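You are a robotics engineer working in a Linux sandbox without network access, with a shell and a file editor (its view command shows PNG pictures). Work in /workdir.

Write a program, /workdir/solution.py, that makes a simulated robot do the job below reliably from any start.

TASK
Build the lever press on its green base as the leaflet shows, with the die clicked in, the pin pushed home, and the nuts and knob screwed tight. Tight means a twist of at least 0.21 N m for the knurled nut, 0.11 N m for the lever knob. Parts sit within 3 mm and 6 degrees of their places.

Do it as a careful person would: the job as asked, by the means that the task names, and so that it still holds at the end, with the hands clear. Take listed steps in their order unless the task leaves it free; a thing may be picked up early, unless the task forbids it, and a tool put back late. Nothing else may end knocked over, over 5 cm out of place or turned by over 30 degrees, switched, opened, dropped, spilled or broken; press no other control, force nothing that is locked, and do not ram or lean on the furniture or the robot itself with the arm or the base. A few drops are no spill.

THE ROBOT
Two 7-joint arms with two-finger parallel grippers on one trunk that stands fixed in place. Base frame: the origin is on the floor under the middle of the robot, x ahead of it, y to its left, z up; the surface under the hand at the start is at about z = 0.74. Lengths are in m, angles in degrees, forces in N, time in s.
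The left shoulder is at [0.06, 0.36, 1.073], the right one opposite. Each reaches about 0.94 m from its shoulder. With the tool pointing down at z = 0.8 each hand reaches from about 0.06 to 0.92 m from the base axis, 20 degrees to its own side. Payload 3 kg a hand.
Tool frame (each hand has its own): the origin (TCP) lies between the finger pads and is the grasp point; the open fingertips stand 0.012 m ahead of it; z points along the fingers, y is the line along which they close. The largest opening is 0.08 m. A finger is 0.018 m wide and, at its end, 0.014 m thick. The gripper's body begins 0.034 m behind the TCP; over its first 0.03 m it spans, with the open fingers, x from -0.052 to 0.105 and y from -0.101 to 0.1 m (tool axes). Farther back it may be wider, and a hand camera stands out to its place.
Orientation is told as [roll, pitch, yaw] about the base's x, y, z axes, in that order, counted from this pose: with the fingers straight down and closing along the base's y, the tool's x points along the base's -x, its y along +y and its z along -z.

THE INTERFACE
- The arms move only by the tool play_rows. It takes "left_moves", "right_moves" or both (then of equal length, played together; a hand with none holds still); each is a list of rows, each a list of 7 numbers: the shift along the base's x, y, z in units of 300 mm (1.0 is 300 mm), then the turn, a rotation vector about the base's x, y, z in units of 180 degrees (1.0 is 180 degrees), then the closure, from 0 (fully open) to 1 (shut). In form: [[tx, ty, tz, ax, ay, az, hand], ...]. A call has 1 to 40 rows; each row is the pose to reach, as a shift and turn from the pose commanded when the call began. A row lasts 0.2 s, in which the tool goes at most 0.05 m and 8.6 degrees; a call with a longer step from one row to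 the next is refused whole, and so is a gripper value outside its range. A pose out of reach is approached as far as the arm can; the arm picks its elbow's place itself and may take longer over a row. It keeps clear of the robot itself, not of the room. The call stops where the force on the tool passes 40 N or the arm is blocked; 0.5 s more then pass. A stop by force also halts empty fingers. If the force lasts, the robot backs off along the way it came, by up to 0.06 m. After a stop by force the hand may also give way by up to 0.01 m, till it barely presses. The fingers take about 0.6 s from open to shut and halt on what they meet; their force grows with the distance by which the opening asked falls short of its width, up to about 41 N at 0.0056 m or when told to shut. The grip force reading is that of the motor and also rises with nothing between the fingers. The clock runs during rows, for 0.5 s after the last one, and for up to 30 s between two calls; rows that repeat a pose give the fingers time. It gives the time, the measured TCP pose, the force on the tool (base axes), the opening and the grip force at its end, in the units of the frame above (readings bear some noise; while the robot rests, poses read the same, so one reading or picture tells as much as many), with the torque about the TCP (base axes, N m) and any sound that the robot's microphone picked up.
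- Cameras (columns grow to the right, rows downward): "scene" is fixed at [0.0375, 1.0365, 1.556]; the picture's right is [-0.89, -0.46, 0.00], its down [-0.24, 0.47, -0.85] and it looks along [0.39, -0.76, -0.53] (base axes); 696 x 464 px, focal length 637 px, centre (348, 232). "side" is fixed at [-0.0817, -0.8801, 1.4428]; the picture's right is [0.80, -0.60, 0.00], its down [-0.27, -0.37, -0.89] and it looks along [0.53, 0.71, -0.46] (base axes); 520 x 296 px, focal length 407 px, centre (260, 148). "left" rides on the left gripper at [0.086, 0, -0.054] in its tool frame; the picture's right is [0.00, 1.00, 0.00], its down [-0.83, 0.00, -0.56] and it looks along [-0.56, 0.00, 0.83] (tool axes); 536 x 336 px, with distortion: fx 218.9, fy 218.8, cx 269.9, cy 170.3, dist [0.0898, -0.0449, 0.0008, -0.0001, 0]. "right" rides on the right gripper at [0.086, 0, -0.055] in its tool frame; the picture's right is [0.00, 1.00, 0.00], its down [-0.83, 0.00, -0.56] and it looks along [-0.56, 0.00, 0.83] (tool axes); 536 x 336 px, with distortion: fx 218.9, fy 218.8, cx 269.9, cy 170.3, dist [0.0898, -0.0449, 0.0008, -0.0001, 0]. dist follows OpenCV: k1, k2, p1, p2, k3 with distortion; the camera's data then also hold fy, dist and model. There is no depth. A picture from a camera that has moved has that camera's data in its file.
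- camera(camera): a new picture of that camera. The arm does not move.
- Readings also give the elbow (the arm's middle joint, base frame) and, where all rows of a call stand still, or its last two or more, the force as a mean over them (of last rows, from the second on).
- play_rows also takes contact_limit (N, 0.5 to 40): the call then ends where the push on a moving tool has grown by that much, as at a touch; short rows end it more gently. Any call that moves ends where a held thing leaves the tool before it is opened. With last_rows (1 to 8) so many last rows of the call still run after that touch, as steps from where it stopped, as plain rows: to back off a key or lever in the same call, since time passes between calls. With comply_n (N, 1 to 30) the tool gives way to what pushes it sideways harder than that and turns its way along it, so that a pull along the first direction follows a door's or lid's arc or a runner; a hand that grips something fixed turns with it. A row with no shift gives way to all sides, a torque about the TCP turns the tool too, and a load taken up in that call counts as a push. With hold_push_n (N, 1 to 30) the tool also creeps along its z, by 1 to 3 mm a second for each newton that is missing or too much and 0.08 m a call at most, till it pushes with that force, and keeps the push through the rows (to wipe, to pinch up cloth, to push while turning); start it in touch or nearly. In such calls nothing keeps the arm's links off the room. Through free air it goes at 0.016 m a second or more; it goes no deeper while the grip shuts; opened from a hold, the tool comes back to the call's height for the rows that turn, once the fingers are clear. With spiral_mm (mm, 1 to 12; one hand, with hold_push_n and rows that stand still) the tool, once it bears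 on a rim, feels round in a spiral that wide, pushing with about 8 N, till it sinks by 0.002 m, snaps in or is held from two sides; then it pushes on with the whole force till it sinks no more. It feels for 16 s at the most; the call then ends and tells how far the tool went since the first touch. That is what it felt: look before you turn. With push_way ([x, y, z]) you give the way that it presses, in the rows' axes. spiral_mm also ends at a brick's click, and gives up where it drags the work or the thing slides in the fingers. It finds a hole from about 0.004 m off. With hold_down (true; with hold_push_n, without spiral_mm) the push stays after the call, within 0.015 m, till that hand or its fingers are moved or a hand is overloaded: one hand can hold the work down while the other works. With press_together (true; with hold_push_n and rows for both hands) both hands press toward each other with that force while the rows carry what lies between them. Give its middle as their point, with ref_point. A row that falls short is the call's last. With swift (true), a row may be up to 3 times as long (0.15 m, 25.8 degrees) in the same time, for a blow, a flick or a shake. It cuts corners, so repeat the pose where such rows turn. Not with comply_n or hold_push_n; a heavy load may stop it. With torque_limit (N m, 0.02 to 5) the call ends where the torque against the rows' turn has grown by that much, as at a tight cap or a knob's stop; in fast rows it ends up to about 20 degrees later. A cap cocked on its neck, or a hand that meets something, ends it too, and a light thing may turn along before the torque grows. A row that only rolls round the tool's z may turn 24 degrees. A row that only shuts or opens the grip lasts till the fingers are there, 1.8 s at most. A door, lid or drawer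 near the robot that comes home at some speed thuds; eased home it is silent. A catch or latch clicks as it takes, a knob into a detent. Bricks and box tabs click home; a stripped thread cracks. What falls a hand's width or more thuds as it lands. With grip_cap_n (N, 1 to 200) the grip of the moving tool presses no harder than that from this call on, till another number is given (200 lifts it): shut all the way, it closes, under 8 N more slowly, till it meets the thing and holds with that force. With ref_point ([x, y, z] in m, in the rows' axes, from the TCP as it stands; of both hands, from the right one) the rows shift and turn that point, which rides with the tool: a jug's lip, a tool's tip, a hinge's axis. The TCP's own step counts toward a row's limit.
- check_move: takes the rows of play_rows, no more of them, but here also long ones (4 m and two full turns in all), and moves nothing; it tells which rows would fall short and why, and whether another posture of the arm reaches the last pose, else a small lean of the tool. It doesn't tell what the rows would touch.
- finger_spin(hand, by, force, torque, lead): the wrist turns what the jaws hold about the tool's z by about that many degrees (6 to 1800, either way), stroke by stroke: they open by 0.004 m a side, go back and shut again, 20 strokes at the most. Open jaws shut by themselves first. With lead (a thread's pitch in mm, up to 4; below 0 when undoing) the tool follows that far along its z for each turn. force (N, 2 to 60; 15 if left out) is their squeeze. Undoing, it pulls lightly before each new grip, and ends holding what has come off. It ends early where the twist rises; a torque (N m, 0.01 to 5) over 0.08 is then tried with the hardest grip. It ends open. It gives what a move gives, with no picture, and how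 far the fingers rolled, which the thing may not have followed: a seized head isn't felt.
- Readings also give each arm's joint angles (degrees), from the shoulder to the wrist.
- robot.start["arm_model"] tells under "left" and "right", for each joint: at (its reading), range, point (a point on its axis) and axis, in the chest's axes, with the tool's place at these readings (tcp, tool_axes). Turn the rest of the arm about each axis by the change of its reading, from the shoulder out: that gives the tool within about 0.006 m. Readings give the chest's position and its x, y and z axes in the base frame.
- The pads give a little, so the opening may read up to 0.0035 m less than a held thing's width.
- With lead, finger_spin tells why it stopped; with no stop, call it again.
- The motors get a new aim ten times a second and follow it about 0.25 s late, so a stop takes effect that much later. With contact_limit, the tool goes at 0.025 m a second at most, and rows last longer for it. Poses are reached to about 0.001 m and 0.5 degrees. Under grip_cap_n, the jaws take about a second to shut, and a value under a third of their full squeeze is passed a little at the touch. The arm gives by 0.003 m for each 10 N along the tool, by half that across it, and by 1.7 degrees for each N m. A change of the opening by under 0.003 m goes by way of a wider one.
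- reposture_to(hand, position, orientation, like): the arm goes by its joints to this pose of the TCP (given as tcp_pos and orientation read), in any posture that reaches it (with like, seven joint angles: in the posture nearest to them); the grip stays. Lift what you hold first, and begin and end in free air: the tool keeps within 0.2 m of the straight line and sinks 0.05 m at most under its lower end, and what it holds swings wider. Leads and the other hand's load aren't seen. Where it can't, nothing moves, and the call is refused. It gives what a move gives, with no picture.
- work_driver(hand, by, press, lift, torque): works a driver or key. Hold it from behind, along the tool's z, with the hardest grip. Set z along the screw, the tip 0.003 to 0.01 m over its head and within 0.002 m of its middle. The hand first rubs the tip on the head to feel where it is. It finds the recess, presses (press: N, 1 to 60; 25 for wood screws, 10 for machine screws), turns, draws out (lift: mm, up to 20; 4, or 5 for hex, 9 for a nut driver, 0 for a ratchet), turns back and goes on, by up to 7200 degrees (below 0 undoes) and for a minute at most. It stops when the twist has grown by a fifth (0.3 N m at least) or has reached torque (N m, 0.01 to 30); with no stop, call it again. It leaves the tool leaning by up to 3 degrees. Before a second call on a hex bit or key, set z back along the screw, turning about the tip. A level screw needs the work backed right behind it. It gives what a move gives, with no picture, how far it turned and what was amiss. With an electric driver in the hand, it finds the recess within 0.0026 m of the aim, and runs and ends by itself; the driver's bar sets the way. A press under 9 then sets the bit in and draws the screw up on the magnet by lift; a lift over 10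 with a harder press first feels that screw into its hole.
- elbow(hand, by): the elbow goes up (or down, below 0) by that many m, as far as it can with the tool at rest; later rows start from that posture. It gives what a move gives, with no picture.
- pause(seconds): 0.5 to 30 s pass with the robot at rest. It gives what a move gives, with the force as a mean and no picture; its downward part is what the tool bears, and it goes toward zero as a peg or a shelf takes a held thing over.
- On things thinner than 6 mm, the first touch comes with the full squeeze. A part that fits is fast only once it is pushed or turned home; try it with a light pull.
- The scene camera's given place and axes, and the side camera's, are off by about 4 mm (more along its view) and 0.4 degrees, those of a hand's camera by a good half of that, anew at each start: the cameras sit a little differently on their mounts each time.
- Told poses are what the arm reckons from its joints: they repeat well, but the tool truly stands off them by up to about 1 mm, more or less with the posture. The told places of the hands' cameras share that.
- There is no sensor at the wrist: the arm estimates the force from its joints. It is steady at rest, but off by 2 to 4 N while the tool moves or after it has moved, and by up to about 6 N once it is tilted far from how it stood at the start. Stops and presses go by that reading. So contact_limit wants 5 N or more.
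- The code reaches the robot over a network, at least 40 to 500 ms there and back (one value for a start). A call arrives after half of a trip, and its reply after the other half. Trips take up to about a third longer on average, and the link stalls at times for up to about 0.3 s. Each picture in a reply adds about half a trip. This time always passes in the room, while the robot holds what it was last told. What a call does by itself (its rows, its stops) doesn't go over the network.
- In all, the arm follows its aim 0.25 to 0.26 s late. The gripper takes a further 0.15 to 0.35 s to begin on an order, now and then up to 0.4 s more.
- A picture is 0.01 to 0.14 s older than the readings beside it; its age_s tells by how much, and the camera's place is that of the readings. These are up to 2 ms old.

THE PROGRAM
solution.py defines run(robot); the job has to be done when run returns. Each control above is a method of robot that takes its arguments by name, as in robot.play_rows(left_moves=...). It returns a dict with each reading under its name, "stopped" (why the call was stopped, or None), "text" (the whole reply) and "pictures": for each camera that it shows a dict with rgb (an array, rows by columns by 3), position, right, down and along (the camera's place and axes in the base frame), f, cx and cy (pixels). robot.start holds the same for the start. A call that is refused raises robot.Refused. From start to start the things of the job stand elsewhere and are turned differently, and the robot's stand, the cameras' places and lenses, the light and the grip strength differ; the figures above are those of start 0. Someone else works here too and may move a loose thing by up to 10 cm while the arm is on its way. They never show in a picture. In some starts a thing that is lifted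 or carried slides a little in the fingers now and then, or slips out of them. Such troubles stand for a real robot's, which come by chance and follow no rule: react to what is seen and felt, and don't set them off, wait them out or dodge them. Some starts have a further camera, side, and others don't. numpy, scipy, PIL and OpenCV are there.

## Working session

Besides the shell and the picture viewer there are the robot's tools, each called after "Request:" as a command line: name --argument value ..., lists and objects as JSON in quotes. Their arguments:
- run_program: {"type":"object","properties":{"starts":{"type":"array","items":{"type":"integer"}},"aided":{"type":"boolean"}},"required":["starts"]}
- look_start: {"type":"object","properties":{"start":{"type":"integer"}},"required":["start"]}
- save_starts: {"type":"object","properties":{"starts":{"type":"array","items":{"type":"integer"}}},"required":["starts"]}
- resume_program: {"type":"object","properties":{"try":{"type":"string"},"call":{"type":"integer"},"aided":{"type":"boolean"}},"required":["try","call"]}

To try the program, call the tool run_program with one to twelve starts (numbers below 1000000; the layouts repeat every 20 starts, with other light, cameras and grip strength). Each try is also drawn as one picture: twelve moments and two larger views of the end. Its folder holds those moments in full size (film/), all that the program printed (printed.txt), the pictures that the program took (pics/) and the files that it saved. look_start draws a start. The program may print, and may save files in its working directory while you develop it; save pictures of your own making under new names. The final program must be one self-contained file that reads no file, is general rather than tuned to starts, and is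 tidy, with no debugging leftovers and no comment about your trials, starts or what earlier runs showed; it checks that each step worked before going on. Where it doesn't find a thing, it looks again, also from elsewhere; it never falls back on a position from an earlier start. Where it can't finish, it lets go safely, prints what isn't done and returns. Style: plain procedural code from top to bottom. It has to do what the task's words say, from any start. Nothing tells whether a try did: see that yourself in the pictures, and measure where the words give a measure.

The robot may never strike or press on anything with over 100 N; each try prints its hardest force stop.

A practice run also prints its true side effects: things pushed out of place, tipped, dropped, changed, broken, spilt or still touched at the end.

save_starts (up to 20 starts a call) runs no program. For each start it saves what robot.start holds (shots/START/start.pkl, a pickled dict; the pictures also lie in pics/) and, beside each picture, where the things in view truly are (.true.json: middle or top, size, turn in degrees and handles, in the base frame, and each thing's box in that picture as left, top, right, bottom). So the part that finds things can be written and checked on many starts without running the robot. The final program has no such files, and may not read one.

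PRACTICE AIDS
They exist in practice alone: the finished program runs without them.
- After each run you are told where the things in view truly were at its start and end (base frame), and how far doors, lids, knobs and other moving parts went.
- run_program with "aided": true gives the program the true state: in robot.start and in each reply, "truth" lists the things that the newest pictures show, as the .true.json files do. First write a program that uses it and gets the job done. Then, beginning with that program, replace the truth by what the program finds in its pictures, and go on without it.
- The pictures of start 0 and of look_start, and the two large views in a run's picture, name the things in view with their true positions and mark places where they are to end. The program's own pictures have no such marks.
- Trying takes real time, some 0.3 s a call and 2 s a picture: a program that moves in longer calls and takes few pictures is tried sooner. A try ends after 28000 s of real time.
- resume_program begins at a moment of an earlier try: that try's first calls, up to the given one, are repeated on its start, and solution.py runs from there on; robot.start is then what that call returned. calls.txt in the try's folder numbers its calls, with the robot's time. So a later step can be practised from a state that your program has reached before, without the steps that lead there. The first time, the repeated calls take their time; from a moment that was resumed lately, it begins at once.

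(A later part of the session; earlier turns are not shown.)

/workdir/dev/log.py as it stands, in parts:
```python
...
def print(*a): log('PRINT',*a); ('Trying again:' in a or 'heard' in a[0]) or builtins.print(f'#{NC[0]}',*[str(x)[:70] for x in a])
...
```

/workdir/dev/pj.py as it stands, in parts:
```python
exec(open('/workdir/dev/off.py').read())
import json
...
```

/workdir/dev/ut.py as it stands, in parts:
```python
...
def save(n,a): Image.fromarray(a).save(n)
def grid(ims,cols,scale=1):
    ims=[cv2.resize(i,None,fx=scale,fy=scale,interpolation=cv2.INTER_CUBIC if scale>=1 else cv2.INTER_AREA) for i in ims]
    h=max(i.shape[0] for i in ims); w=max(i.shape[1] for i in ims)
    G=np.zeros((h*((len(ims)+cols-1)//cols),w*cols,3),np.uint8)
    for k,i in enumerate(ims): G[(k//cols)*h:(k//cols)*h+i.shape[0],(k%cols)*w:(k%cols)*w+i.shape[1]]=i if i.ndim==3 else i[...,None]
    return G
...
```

Request:
run_program --starts '[149,140,144,145,148,150]'

```text
start 149: the program ran to its end; ended at 1636 s after 1038 calls; force stops 0; side effects: none; picture: runs/046_start149/film.png
truly, at the start (base frame, m): spring seat middle [0.542, -0.061, 0.744], turned 5.0 degrees; return spring middle [0.605, 0.004, 0.757], turned 4.0 degrees; rubber buffer middle [0.657, 0.195, 0.746], turned 53.0 degrees; thick washer middle [0.521, -0.172, 0.76], turned -108.0 degrees; spring seat middle [0.59, 0.071, 0.744], turned -8.0 degrees; return spring middle [0.504, 0.161, 0.757], turned -81.0 degrees; rubber buffer middle [0.578, 0.196, 0.746], turned -27.0 degrees; thick washer middle [0.506, -0.22, 0.76], turned -108.0 degrees; slide bar middle [0.573, 0.298, 0.747], turned 21.0 degrees; punch middle [0.523, 0.09, 0.78], turned -95.0 degrees; press bridge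 middle [0.681, -0.179, 0.765], turned 164.0 degrees; press lever middle [0.695, -0.352, 0.75], turned 101.0 degrees; pivot pin middle [0.557, 0.009, 0.747], turned -118.0 degrees; nest die middle [0.796, 0.201, 0.75], turned -20.0 degrees; knurled nut middle [0.674, 0.135, 0.748], turned 45.0 degrees; knurled nut middle [0.763, 0.115, 0.748], turned 30.0 degrees
truly, at the end (base frame, m): spring seat middle [0.695, 0.038, 0.758], turned 12.0 degrees; return spring middle [0.695, -0.058, 0.779], turned 29.0 degrees; rubber buffer middle [0.695, 0.038, 0.816], turned 59.0 degrees; thick washer middle [0.694, 0.038, 0.839], turned -90.0 degrees; spring seat middle [0.695, -0.058, 0.758], turned 10.0 degrees; return spring middle [0.694, 0.039, 0.779], turned -84.0 degrees; rubber buffer middle [0.695, -0.058, 0.816], turned -19.0 degrees; thick washer middle [0.694, -0.058, 0.839], turned -108.0 degrees; slide bar middle [0.695, -0.01, 0.803], turned -90.0 degrees; punch middle [0.695, -0.01, 0.82], turned -101.0 degrees; press bridge middle [0.709, -0.011, 0.848], turned -90.0 degrees; press lever middle [0.683, -0.011, 0.864], turned -91.0 degrees; pivot pin middle [0.729, -0.019, 0.861], turned 166.0 degrees; nest die middle [0.695, -0.01, 0.758], turned -7.0 degrees; knurled nut middle [0.695, 0.038, 0.85], turned -51.0 degrees; knurled nut middle [0.695, -0.058, 0.85], turned -126.0 degrees
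The nut is tight, at about 0.44 N m.
The nut is tight, at about 0.44 N m.
The knob is tight, at about 0.35 N m.
The press is built.

start 140: the program ran to its end; ended at 1379 s after 944 calls; force stops 0; side effects: none; picture: runs/046_start140/film.png
truly, at the start (base frame, m): spring seat middle [0.776, 0.102, 0.744], turned -143.0 degrees; return spring middle [0.511, 0.308, 0.757], turned 117.0 degrees; rubber buffer middle [0.734, -0.003, 0.746], turned -145.0 degrees; thick washer middle [0.475, -0.102, 0.76], turned -79.0 degrees; spring seat middle [0.53, 0.254, 0.744], turned -9.0 degrees; return spring middle [0.725, 0.373, 0.757], turned 179.0 degrees; rubber buffer middle [0.681, 0.397, 0.746], turned -180.0 degrees; thick washer middle [0.484, -0.151, 0.76], turned -79.0 degrees; slide bar middle [0.617, 0.288, 0.747], turned -89.0 degrees; punch middle [0.455, 0.135, 0.78], turned -103.0 degrees; press bridge middle [0.61, -0.068, 0.765], turned -13.0 degrees; press lever middle [0.66, -0.229, 0.75], turned -97.0 degrees; pivot pin middle [0.474, 0.045, 0.747], turned -114.0 degrees; nest die middle [0.698, 0.278, 0.75], turned -127.0 degrees; knurled nut middle [0.542, -0.203, 0.748], turned 175.0 degrees; knurled nut middle [0.55, 0.102, 0.748], turned 132.0 degrees
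truly, at the end (base frame, m): spring seat middle [0.645, 0.042, 0.758], turned -166.0 degrees; return spring middle [0.644, 0.043, 0.779], turned 105.0 degrees; rubber buffer middle [0.645, 0.042, 0.816], turned -90.0 degrees; thick washer middle [0.644, 0.138, 0.839], turned -61.0 degrees; spring seat middle [0.645, 0.138, 0.758], turned -14.0 degrees; return spring middle [0.644, 0.139, 0.779], turned 149.0 degrees; rubber buffer middle [0.645, 0.138, 0.816], turned 165.0 degrees; thick washer middle [0.644, 0.042, 0.839], turned -79.0 degrees; slide bar middle [0.645, 0.09, 0.803], turned -90.0 degrees; punch middle [0.645, 0.09, 0.82], turned -108.0 degrees; press bridge middle [0.66, 0.09, 0.848], turned -90.0 degrees; press lever middle [0.634, 0.091, 0.864], turned -90.0 degrees; pivot pin middle [0.679, 0.083, 0.861], turned 166.0 degrees; nest die middle [0.645, 0.09, 0.758], turned -151.0 degrees; knurled nut middle [0.645, 0.042, 0.85], turned 169.0 degrees; knurled nut middle [0.645, 0.138, 0.85], turned 24.0 degrees
The nut is tight, at about 0.53 N m.
The nut is tight, at about 0.49 N m.
The knob is tight, at about 0.34 N m.
The press is built.

start 144: the program ran to its end; ended at 1823 s after 1398 calls; force stops 0; side effects: none; picture: runs/046_start144/film.png
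truly, at the start (base frame, m): spring seat middle [0.663, 0.27, 0.744], turned -65.0 degrees; return spring middle [0.481, 0.28, 0.757], turned -126.0 degrees; rubber buffer middle [0.755, 0.231, 0.746], turned 18.0 degrees; thick washer middle [0.488, -0.05, 0.76], turned -84.0 degrees; spring seat middle [0.811, 0.092, 0.744], turned -36.0 degrees; return spring middle [0.664, 0.214, 0.757], turned -96.0 degrees; rubber buffer middle [0.831, 0.423, 0.746], turned 15.0 degrees; thick washer middle [0.493, -0.099, 0.76], turned -84.0 degrees; slide bar middle [0.727, 0.353, 0.747], turned 89.0 degrees; punch middle [0.497, 0.024, 0.78], turned -77.0 degrees; press bridge middle [0.783, -0.025, 0.765], turned 100.0 degrees; press lever middle [0.691, -0.177, 0.75], turned 62.0 degrees; pivot pin middle [0.599, -0.044, 0.747], turned -72.0 degrees; nest die middle [0.777, 0.183, 0.75], turned 86.0 degrees; knurled nut middle [0.512, -0.258, 0.748], turned 45.0 degrees; knurled nut middle [0.705, -0.07, 0.748], turned -100.0 degrees
truly, at the end (base frame, m): spring seat middle [0.695, 0.138, 0.758], turned -81.0 degrees; return spring middle [0.695, 0.042, 0.779], turned -151.0 degrees; rubber buffer middle [0.695, 0.138, 0.816], turned 55.0 degrees; thick washer middle [0.694, 0.138, 0.839], turned -72.0 degrees; spring seat middle [0.695, 0.042, 0.758], turned -114.0 degrees; return spring middle [0.695, 0.138, 0.779], turned -66.0 degrees; rubber buffer middle [0.695, 0.042, 0.816], turned -21.0 degrees; thick washer middle [0.694, 0.042, 0.839], turned -84.0 degrees; slide bar middle [0.695, 0.089, 0.803], turned 90.0 degrees; punch middle [0.695, 0.09, 0.82], turned -76.0 degrees; press bridge middle [0.71, 0.09, 0.848], turned -90.0 degrees; press lever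 middle [0.683, 0.089, 0.864], turned -90.0 degrees; pivot pin middle [0.728, 0.082, 0.861], turned 167.0 degrees; nest die middle [0.695, 0.09, 0.759], turned 42.0 degrees; knurled nut middle [0.695, 0.138, 0.85], turned -15.0 degrees; knurled nut middle [0.695, 0.042, 0.85], turned -125.0 degrees
Trying again: the spring is not where it was seen
Trying again: the bar slipped out of the fingers
The nut is tight, at about 0.30 N m.
The nut is tight, at about 0.34 N m.
The knob is tight, at about 0.27 N m.
The press is built.

start 145: the program ran to its end; ended at 1683 s after 1008 calls; force stops 0; side effects: none; picture: runs/046_start145/film.png
truly, at the start (base frame, m): spring seat middle [0.467, -0.054, 0.744], turned 70.0 degrees; return spring middle [0.516, 0.152, 0.757], turned 86.0 degrees; rubber buffer middle [0.566, -0.08, 0.746], turned 145.0 degrees; thick washer middle [0.44, -0.124, 0.76], turned -86.0 degrees; spring seat middle [0.481, 0.267, 0.744], turned 128.0 degrees; return spring middle [0.413, 0.171, 0.757], turned -87.0 degrees; rubber buffer middle [0.665, 0.215, 0.746], turned -109.0 degrees; thick washer middle [0.443, -0.174, 0.76], turned -86.0 degrees; slide bar middle [0.632, 0.291, 0.747], turned 159.0 degrees; punch middle [0.612, 0.173, 0.78], turned -93.0 degrees; press bridge middle [0.604, -0.249, 0.765], turned 179.0 degrees; press lever middle [0.753, -0.184, 0.75], turned -11.0 degrees; pivot pin middle [0.464, 0.019, 0.747], turned -84.0 degrees; nest die middle [0.752, 0.2, 0.75], turned 24.0 degrees; knurled nut middle [0.703, 0.11, 0.748], turned 95.0 degrees; knurled nut middle [0.761, 0.043, 0.748], turned -21.0 degrees
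truly, at the end (base frame, m): spring seat middle [0.645, 0.038, 0.758], turned 88.0 degrees; return spring middle [0.645, 0.037, 0.779], turned 86.0 degrees; rubber buffer middle [0.645, -0.058, 0.816], turned -160.0 degrees; thick washer middle [0.644, 0.038, 0.839], turned -69.0 degrees; spring seat middle [0.645, -0.058, 0.758], turned 123.0 degrees; return spring middle [0.645, -0.058, 0.779], turned -111.0 degrees; rubber buffer middle [0.645, 0.038, 0.816], turned -169.0 degrees; thick washer middle [0.644, -0.058, 0.839], turned -105.0 degrees; slide bar middle [0.645, -0.01, 0.803], turned 90.0 degrees; punch middle [0.645, -0.01, 0.82], turned -105.0 degrees; press bridge middle [0.659, -0.01, 0.848], turned -90.0 degrees; press lever middle [0.633, -0.009, 0.864], turned -91.0 degrees; pivot pin middle [0.678, -0.018, 0.861], turned 167.0 degrees; nest die middle [0.645, -0.01, 0.758], turned -60.0 degrees; knurled nut middle [0.645, 0.038, 0.85], turned 43.0 degrees; knurled nut middle [0.645, -0.058, 0.85], turned -144.0 degrees
Trying again: the die slipped out of the fingers
Trying again: the die is not where it was seen
The nut is tight, at about 0.54 N m.
The nut is tight, at about 0.54 N m.
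The knob is tight, at about 0.47 N m.
The press is built.

start 148: the program ran to its end; ended at 1503 s after 1039 calls; force stops 1, the hardest at 40 N; side effects: none; picture: runs/046_start148/film.png
truly, at the start (base frame, m): spring seat middle [0.521, 0.076, 0.744], turned 67.0 degrees; return spring middle [0.423, 0.159, 0.757], turned -88.0 degrees; rubber buffer middle [0.723, 0.236, 0.746], turned 72.0 degrees; thick washer middle [0.498, 0.021, 0.76], turned -111.0 degrees; spring seat middle [0.53, 0.468, 0.744], turned 95.0 degrees; return spring middle [0.442, 0.45, 0.757], turned 88.0 degrees; rubber buffer middle [0.733, 0.19, 0.746], turned -120.0 degrees; thick washer middle [0.48, -0.025, 0.76], turned -111.0 degrees; slide bar middle [0.571, 0.372, 0.747], turned -25.0 degrees; punch middle [0.519, 0.247, 0.78], turned -120.0 degrees; press bridge middle [0.6, -0.073, 0.765], turned -121.0 degrees; press lever middle [0.698, -0.197, 0.75], turned -92.0 degrees; pivot pin middle [0.532, 0.141, 0.747], turned -75.0 degrees; nest die middle [0.447, 0.245, 0.75], turned 77.0 degrees; knurled nut middle [0.467, -0.302, 0.748], turned -105.0 degrees; knurled nut middle [0.724, -0.07, 0.748], turned 5.0 degrees
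truly, at the end (base frame, m): spring seat middle [0.645, 0.092, 0.758], turned 58.0 degrees; return spring middle [0.645, 0.188, 0.779], turned -92.0 degrees; rubber buffer middle [0.645, 0.187, 0.816], turned 139.0 degrees; thick washer middle [0.644, 0.188, 0.839], turned -92.0 degrees; spring seat middle [0.645, 0.188, 0.758], turned 64.0 degrees; return spring middle [0.645, 0.092, 0.779], turned 46.0 degrees; rubber buffer middle [0.645, 0.092, 0.816], turned 0.0 degrees; thick washer middle [0.644, 0.092, 0.839], turned -93.0 degrees; slide bar middle [0.646, 0.14, 0.803], turned -90.0 degrees; punch middle [0.645, 0.14, 0.82], turned -131.0 degrees; press bridge middle [0.659, 0.139, 0.848], turned -90.0 degrees; press lever middle [0.633, 0.14, 0.864], turned -91.0 degrees; pivot pin middle [0.678, 0.131, 0.861], turned 167.0 degrees; nest die middle [0.645, 0.14, 0.758], turned 59.0 degrees; knurled nut middle [0.645, 0.188, 0.85], turned -158.0 degrees; knurled nut middle [0.645, 0.092, 0.85], turned -15.0 degrees
The nut is tight, at about 0.41 N m.
The nut is tight, at about 0.40 N m.
The knob is tight, at about 0.36 N m.
The press is built.

start 150: the program ran to its end; ended at 2010 s after 1181 calls; force stops 0; side effects: none; picture: runs/046_start150/film.png
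truly, at the start (base frame, m): spring seat middle [0.569, 0.047, 0.744], turned -95.0 degrees; return spring middle [0.541, 0.224, 0.757], turned 158.0 degrees; rubber buffer middle [0.485, -0.036, 0.746], turned -120.0 degrees; thick washer middle [0.362, -0.037, 0.76], turned -89.0 degrees; spring seat middle [0.571, 0.168, 0.744], turned -34.0 degrees; return spring middle [0.285, 0.361, 0.757], turned 147.0 degrees; rubber buffer middle [0.363, 0.347, 0.746], turned 2.0 degrees; thick washer middle [0.363, -0.087, 0.76], turned -89.0 degrees; slide bar middle [0.467, 0.294, 0.747], turned -83.0 degrees; punch middle [0.401, 0.18, 0.78], turned -88.0 degrees; press bridge middle [0.594, -0.069, 0.765], turned -95.0 degrees; press lever middle [0.47, -0.214, 0.75], turned 33.0 degrees; pivot pin middle [0.328, 0.024, 0.747], turned -86.0 degrees; nest die middle [0.372, 0.266, 0.75], turned -77.0 degrees; knurled nut middle [0.403, 0.114, 0.748], turned -173.0 degrees; knurled nut middle [0.645, 0.129, 0.748], turned -72.0 degrees
truly, at the end (base frame, m): spring seat middle [0.495, 0.042, 0.758], turned 143.0 degrees; return spring middle [0.495, 0.138, 0.779], turned 163.0 degrees; rubber buffer middle [0.495, 0.137, 0.816], turned -157.0 degrees; thick washer middle [0.494, 0.138, 0.839], turned -71.0 degrees; spring seat middle [0.495, 0.138, 0.758], turned -58.0 degrees; return spring middle [0.495, 0.042, 0.779], turned 136.0 degrees; rubber buffer middle [0.495, 0.042, 0.816], turned -4.0 degrees; thick washer middle [0.494, 0.042, 0.839], turned -108.0 degrees; slide bar middle [0.495, 0.089, 0.803], turned -90.0 degrees; punch middle [0.495, 0.089, 0.82], turned -94.0 degrees; press bridge middle [0.509, 0.09, 0.848], turned -90.0 degrees; press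 lever middle [0.483, 0.09, 0.864], turned -91.0 degrees; pivot pin middle [0.528, 0.082, 0.861], turned 166.0 degrees; nest die middle [0.495, 0.09, 0.758], turned -90.0 degrees; knurled nut middle [0.495, 0.042, 0.85], turned 77.0 degrees; knurled nut middle [0.495, 0.138, 0.85], turned 154.0 degrees
The nut is tight, at about 0.34 N m.
The nut is tight, at about 0.36 N m.
The knob is tight, at about 0.33 N m.
The press is built.
```

```bash
cd /workdir; grep -n -i -E "stop|force" runs/046_start148/calls.txt | head; head -5 runs/046_start148/calls.txt; cut -d' ' -f4- runs/046_start148/calls.txt | cut -c1-50| sort | uniq -c | sort -rn | head; ls runs/046_start148/film; cat > dev/ends.py <<'E'
import sys; sys.path.insert(0,'/workdir/dev')
from ut import *
ims=[]
for d in sorted(sum([glob.glob(f'/workdir/runs/{n}_*') for n in sys.argv[1:]],[])):
    f=max(glob.glob(d+'/pics/*.png'),key=lambda f:int(os.path.basename(f).split('_')[0]))
    im=np.ascontiguousarray(np.array(Image.open(f).convert('RGB'))[::-1,::-1][40:,108:428]); cv2.putText(im,d.split('_')[-1],(5,20),0,0.6,(255,255,0),2); ims.append(im)
save('/tmp/a.png',grid(ims,4,1.3))
E
python dev/ends.py 045 046
```

```text
1 2.8 s play_rows
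2 2.9 s check_move
3 5.4 s play_rows
4 5.5 s camera
5 8.8 s play_rows
    845 play_rows
    132 camera
     60 check_move
      2 reposture_to
00_0s.png
01_41s.png
02_110s.png
03_164s.png
04_236s.png
05_370s.png
06_516s.png
07_791s.png
08_926s.png
09_1082s.png
10_1334s.png
11_1503s.png
```

View /tmp/a.png

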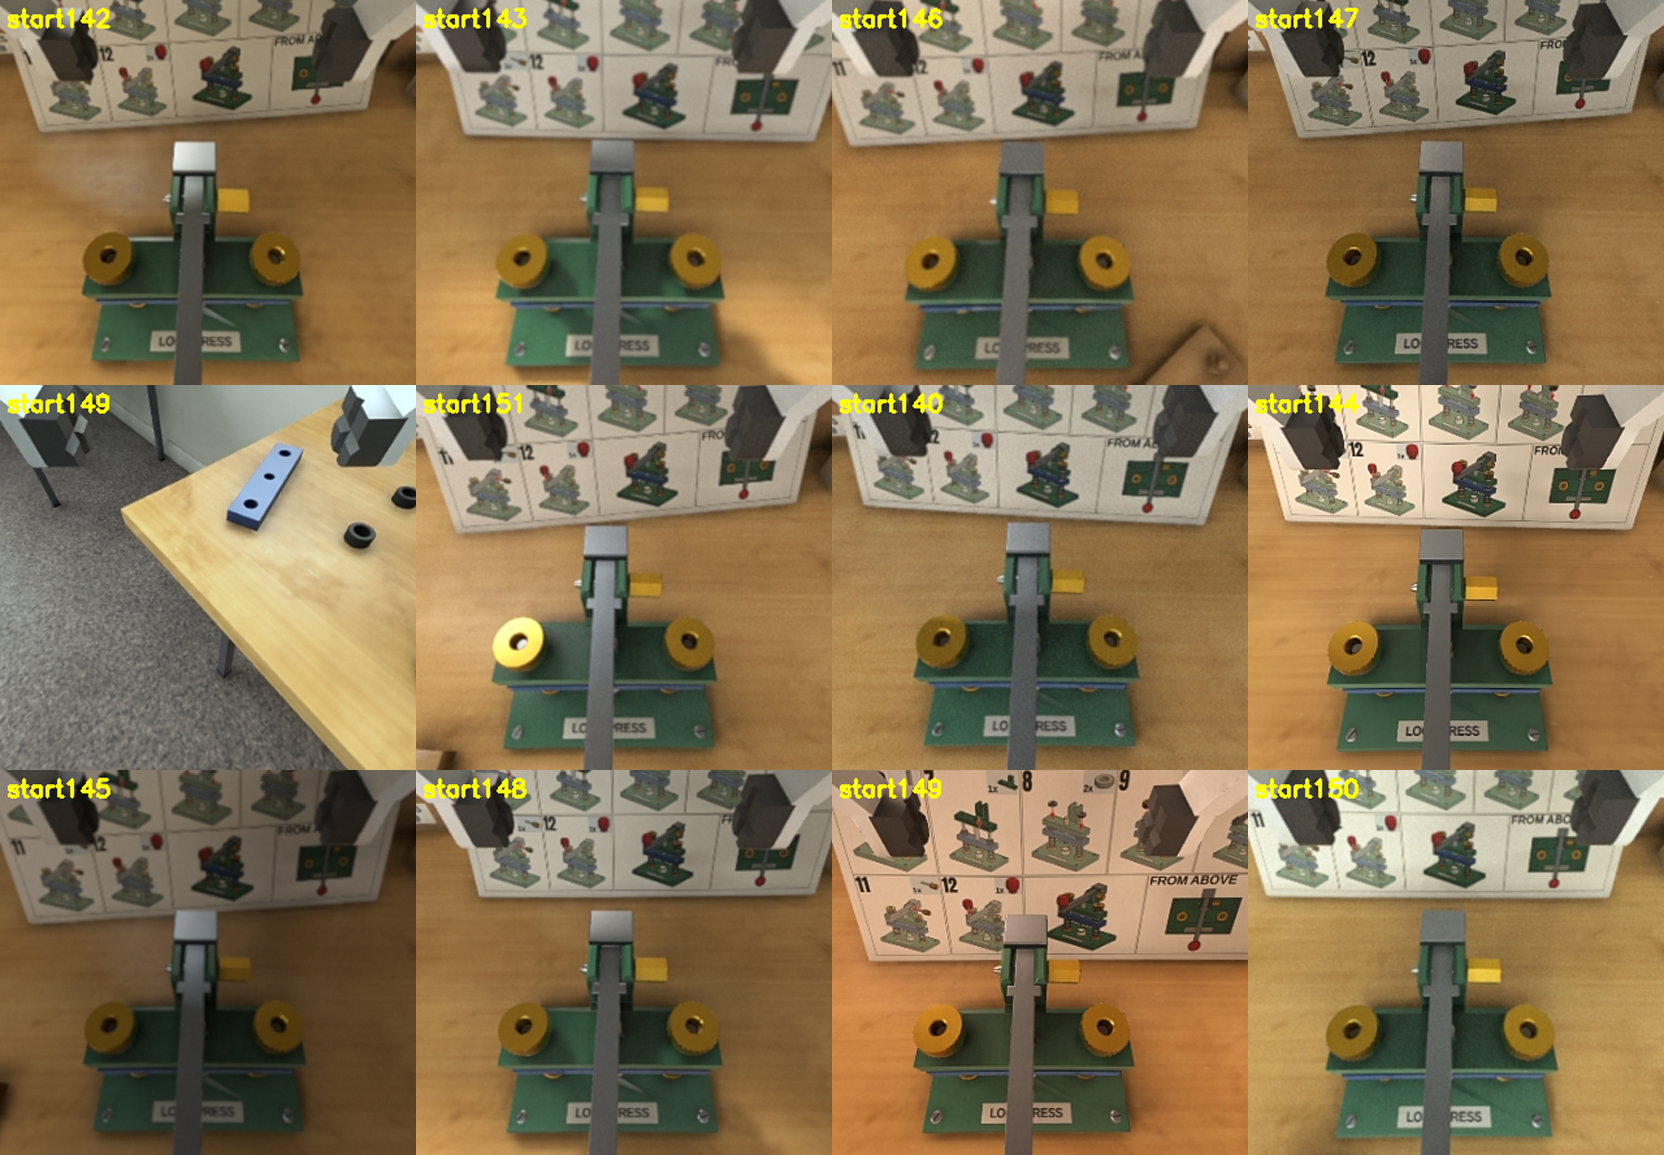

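```bash
cd /workdir; sed -i "s/f=max(glob.glob(d+'\/pics\/\*.png'),key=lambda f:int(os.path.basename(f).split('_')\[0\]))/f=sorted(glob.glob(d+'\/pics\/*.png'),key=lambda f:int(os.path.basename(f).split('_')[0]))[-2]/" dev/ends.py; python dev/ends.py 045 046
```

```text
(no output)
```

View /tmp/a.png

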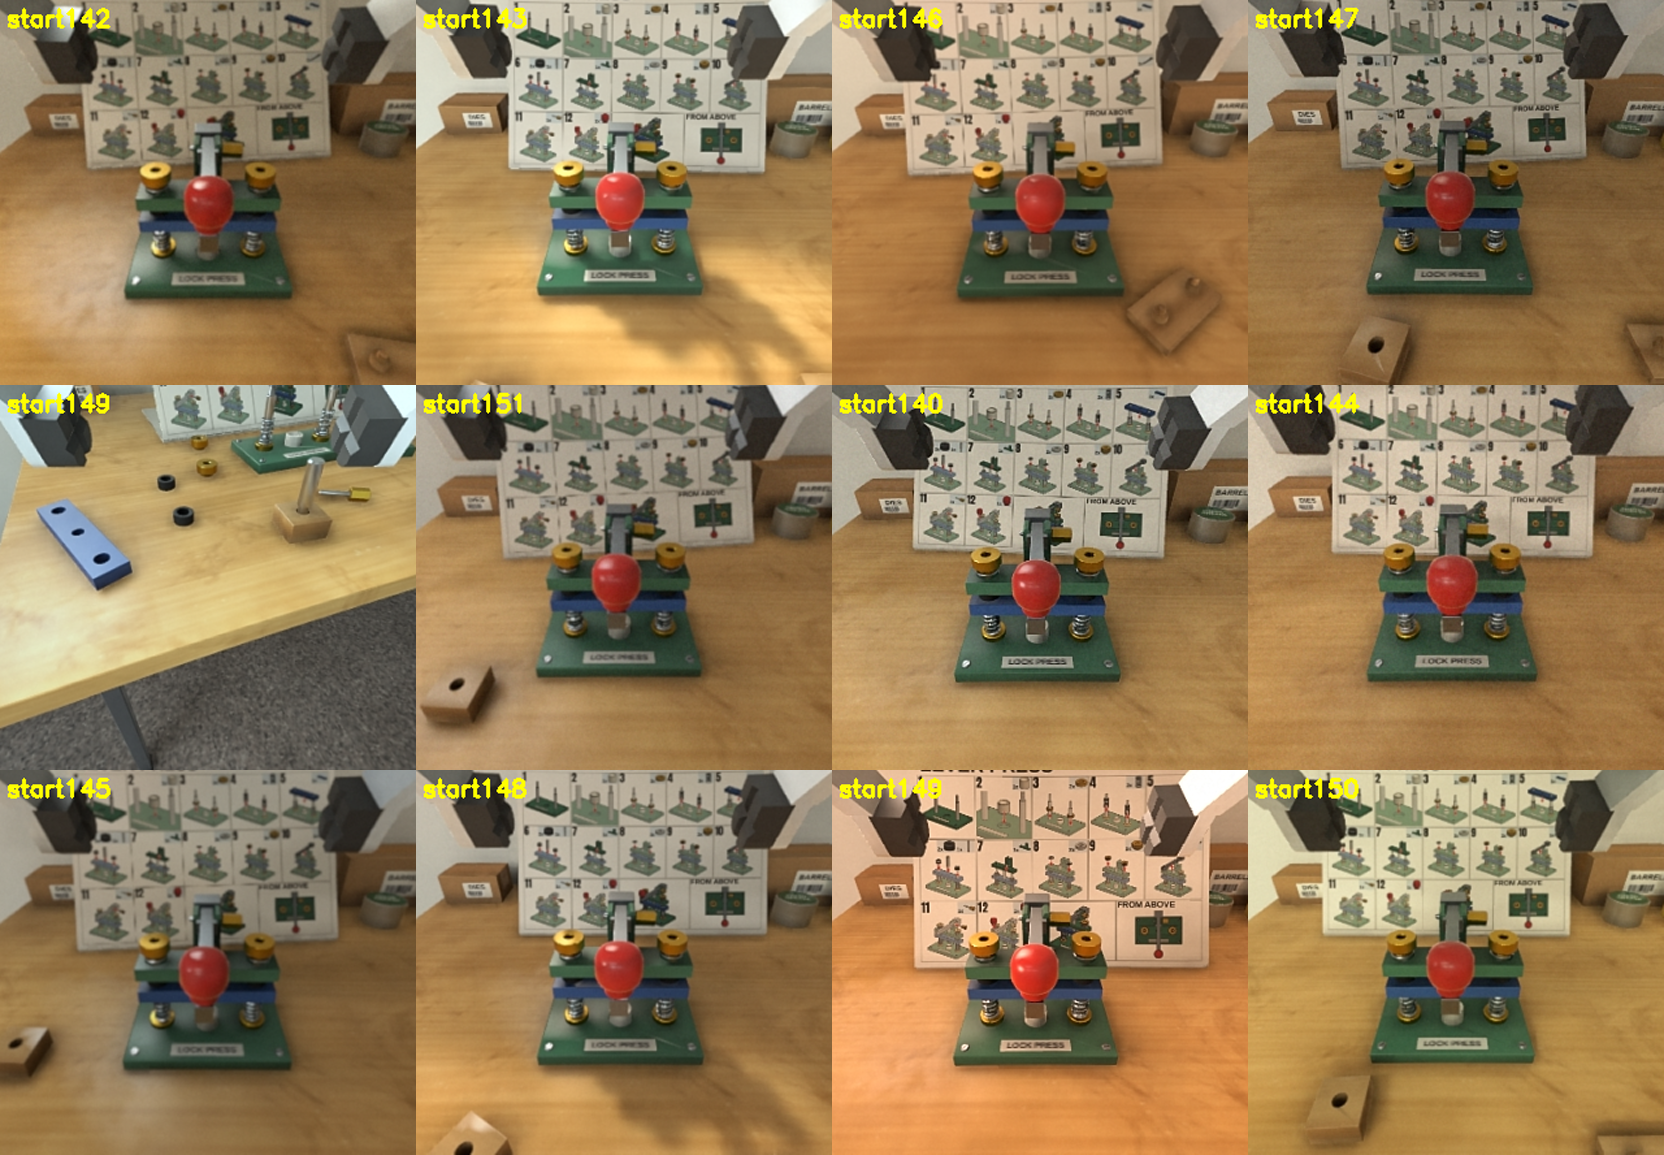

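View /workdir/runs/046_start148/film.png

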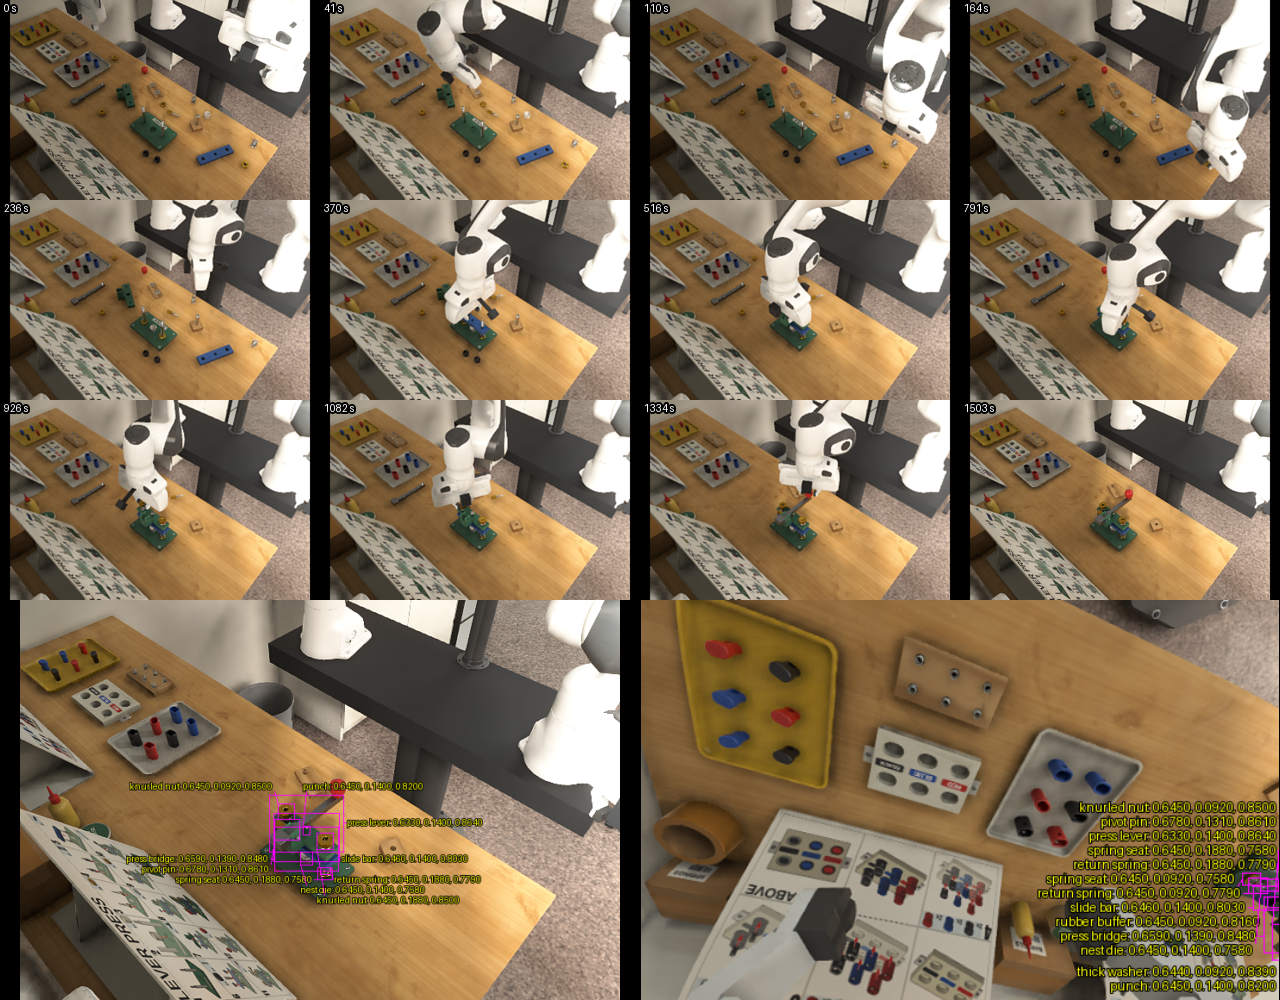

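```bash
cd /workdir; python - <<'E'
import re,glob,collections,numpy as np
R=[]
for f in sorted(glob.glob('/workdir/runs/0[234]*/log.txt')):
    if int(f.split('/')[-2][:3])<21: continue
    t=open(f).read()
    a=np.array(re.findall(r'TWIST 120 mean (\S+) p95 (\S+) F (\S+)',t),float); b=np.array(re.findall(r'TWIST 60 mean (\S+) p95 (\S+) F (\S+)',t),float)
    g=np.array(re.findall(r' w \S+ ([\d.]+)',t),float)
    if len(a): R.append((np.median(a[:,2]),np.percentile(g,99),re.findall(r'nut is tight, at about (\S+)',t),len(a),re.findall(r'knob is tight, at about (\S+)',t),f.split('/')[-2]))
for r in sorted(R): print(*[round(x,1) if isinstance(x,float) else x for x in r])
E
grep -n "def shut_on" -A22 src/i_handle.py; grep -n "def jaws" -A14 src/f_robot.py
```

```text
26.0 26.5 ['0.33', '0.33'] 10 ['0.31'] 036_start124
28.8 29.6 ['0.33', '0.32'] 9 ['0.27'] 036_start120
29.0 29.6 ['0.33', '0.35'] 9 ['0.25'] 036_start125
32.7 40.4 ['0.47', '0.50'] 5 ['0.33'] 036_start132
34.1 34.6 ['0.49', '0.42'] 5 ['0.37'] 036_start130
36.0 36.5 ['0.57', '0.49'] 4 ['0.47'] 036_start122
36.0 36.6 ['0.45', '0.38'] 5 ['0.29'] 036_start133
36:def shut_on(hand, kind, width, squeeze=200):
37-    jaws(hand, 0, squeeze)
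38-    if not -4 < opening(hand) - width < 2:
39-        raise Mishap(f"the grip on the {kind} has the wrong width")
40-
41-
42-def grasp(hand, thing, grip, floor):
43-    """Looks closely at the part, grips it and notes how it sits in the fingers."""
44-    kind, pick = thing["kind"], above(thing["pose"] @ grip["pose"], floor, grip["open"])
45-    top = max(-5.0, -apply(inv(pick) @ thing["pose"], corners_of(SHAPES[kind]))[:, 2].min())
46-    state["shunned"].append(pick)
47-    state["jaws"][hand] = grip["open"]
48-    travel(hand, backed_off(pick, top + 100))
49-    views = [look(hand)]
50-    look_closely(views, thing, 7)
51-    move_freely(hand, backed_off(above(thing["pose"] @ grip["pose"], floor, grip["open"]), top + 28), contact_limit=12)
52-    views.append(look(hand))
53-    look_closely(views, thing, 2)
54-    pick = above(thing["pose"] @ grip["pose"], floor, grip["open"])
55-    move(hand, *(backed_off(pick, gap) for gap in (3, 2, 1, 0)), contact_limit=8)
56-    if size(twist_between(pick, tool(hand))[:3]) > 2.5:
57-        raise Mishap(f"the hand met something on its way to the {kind}")
58-    shut_on(hand, kind, grip["width"])
178:def jaws(hand, width, squeeze=200):
179-    state["jaws"][hand] = width
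180-    play(hand, [state["aim"][hand]] * 2, grip_cap_n=squeeze)
181-
182-
183-def look(hand):
184-    picture = call("camera", camera=hand)["pictures"][hand]
185-    return make_view(picture, tool(hand)[:3, 3], opening(hand), state["mount"][hand])
186-
187-
```

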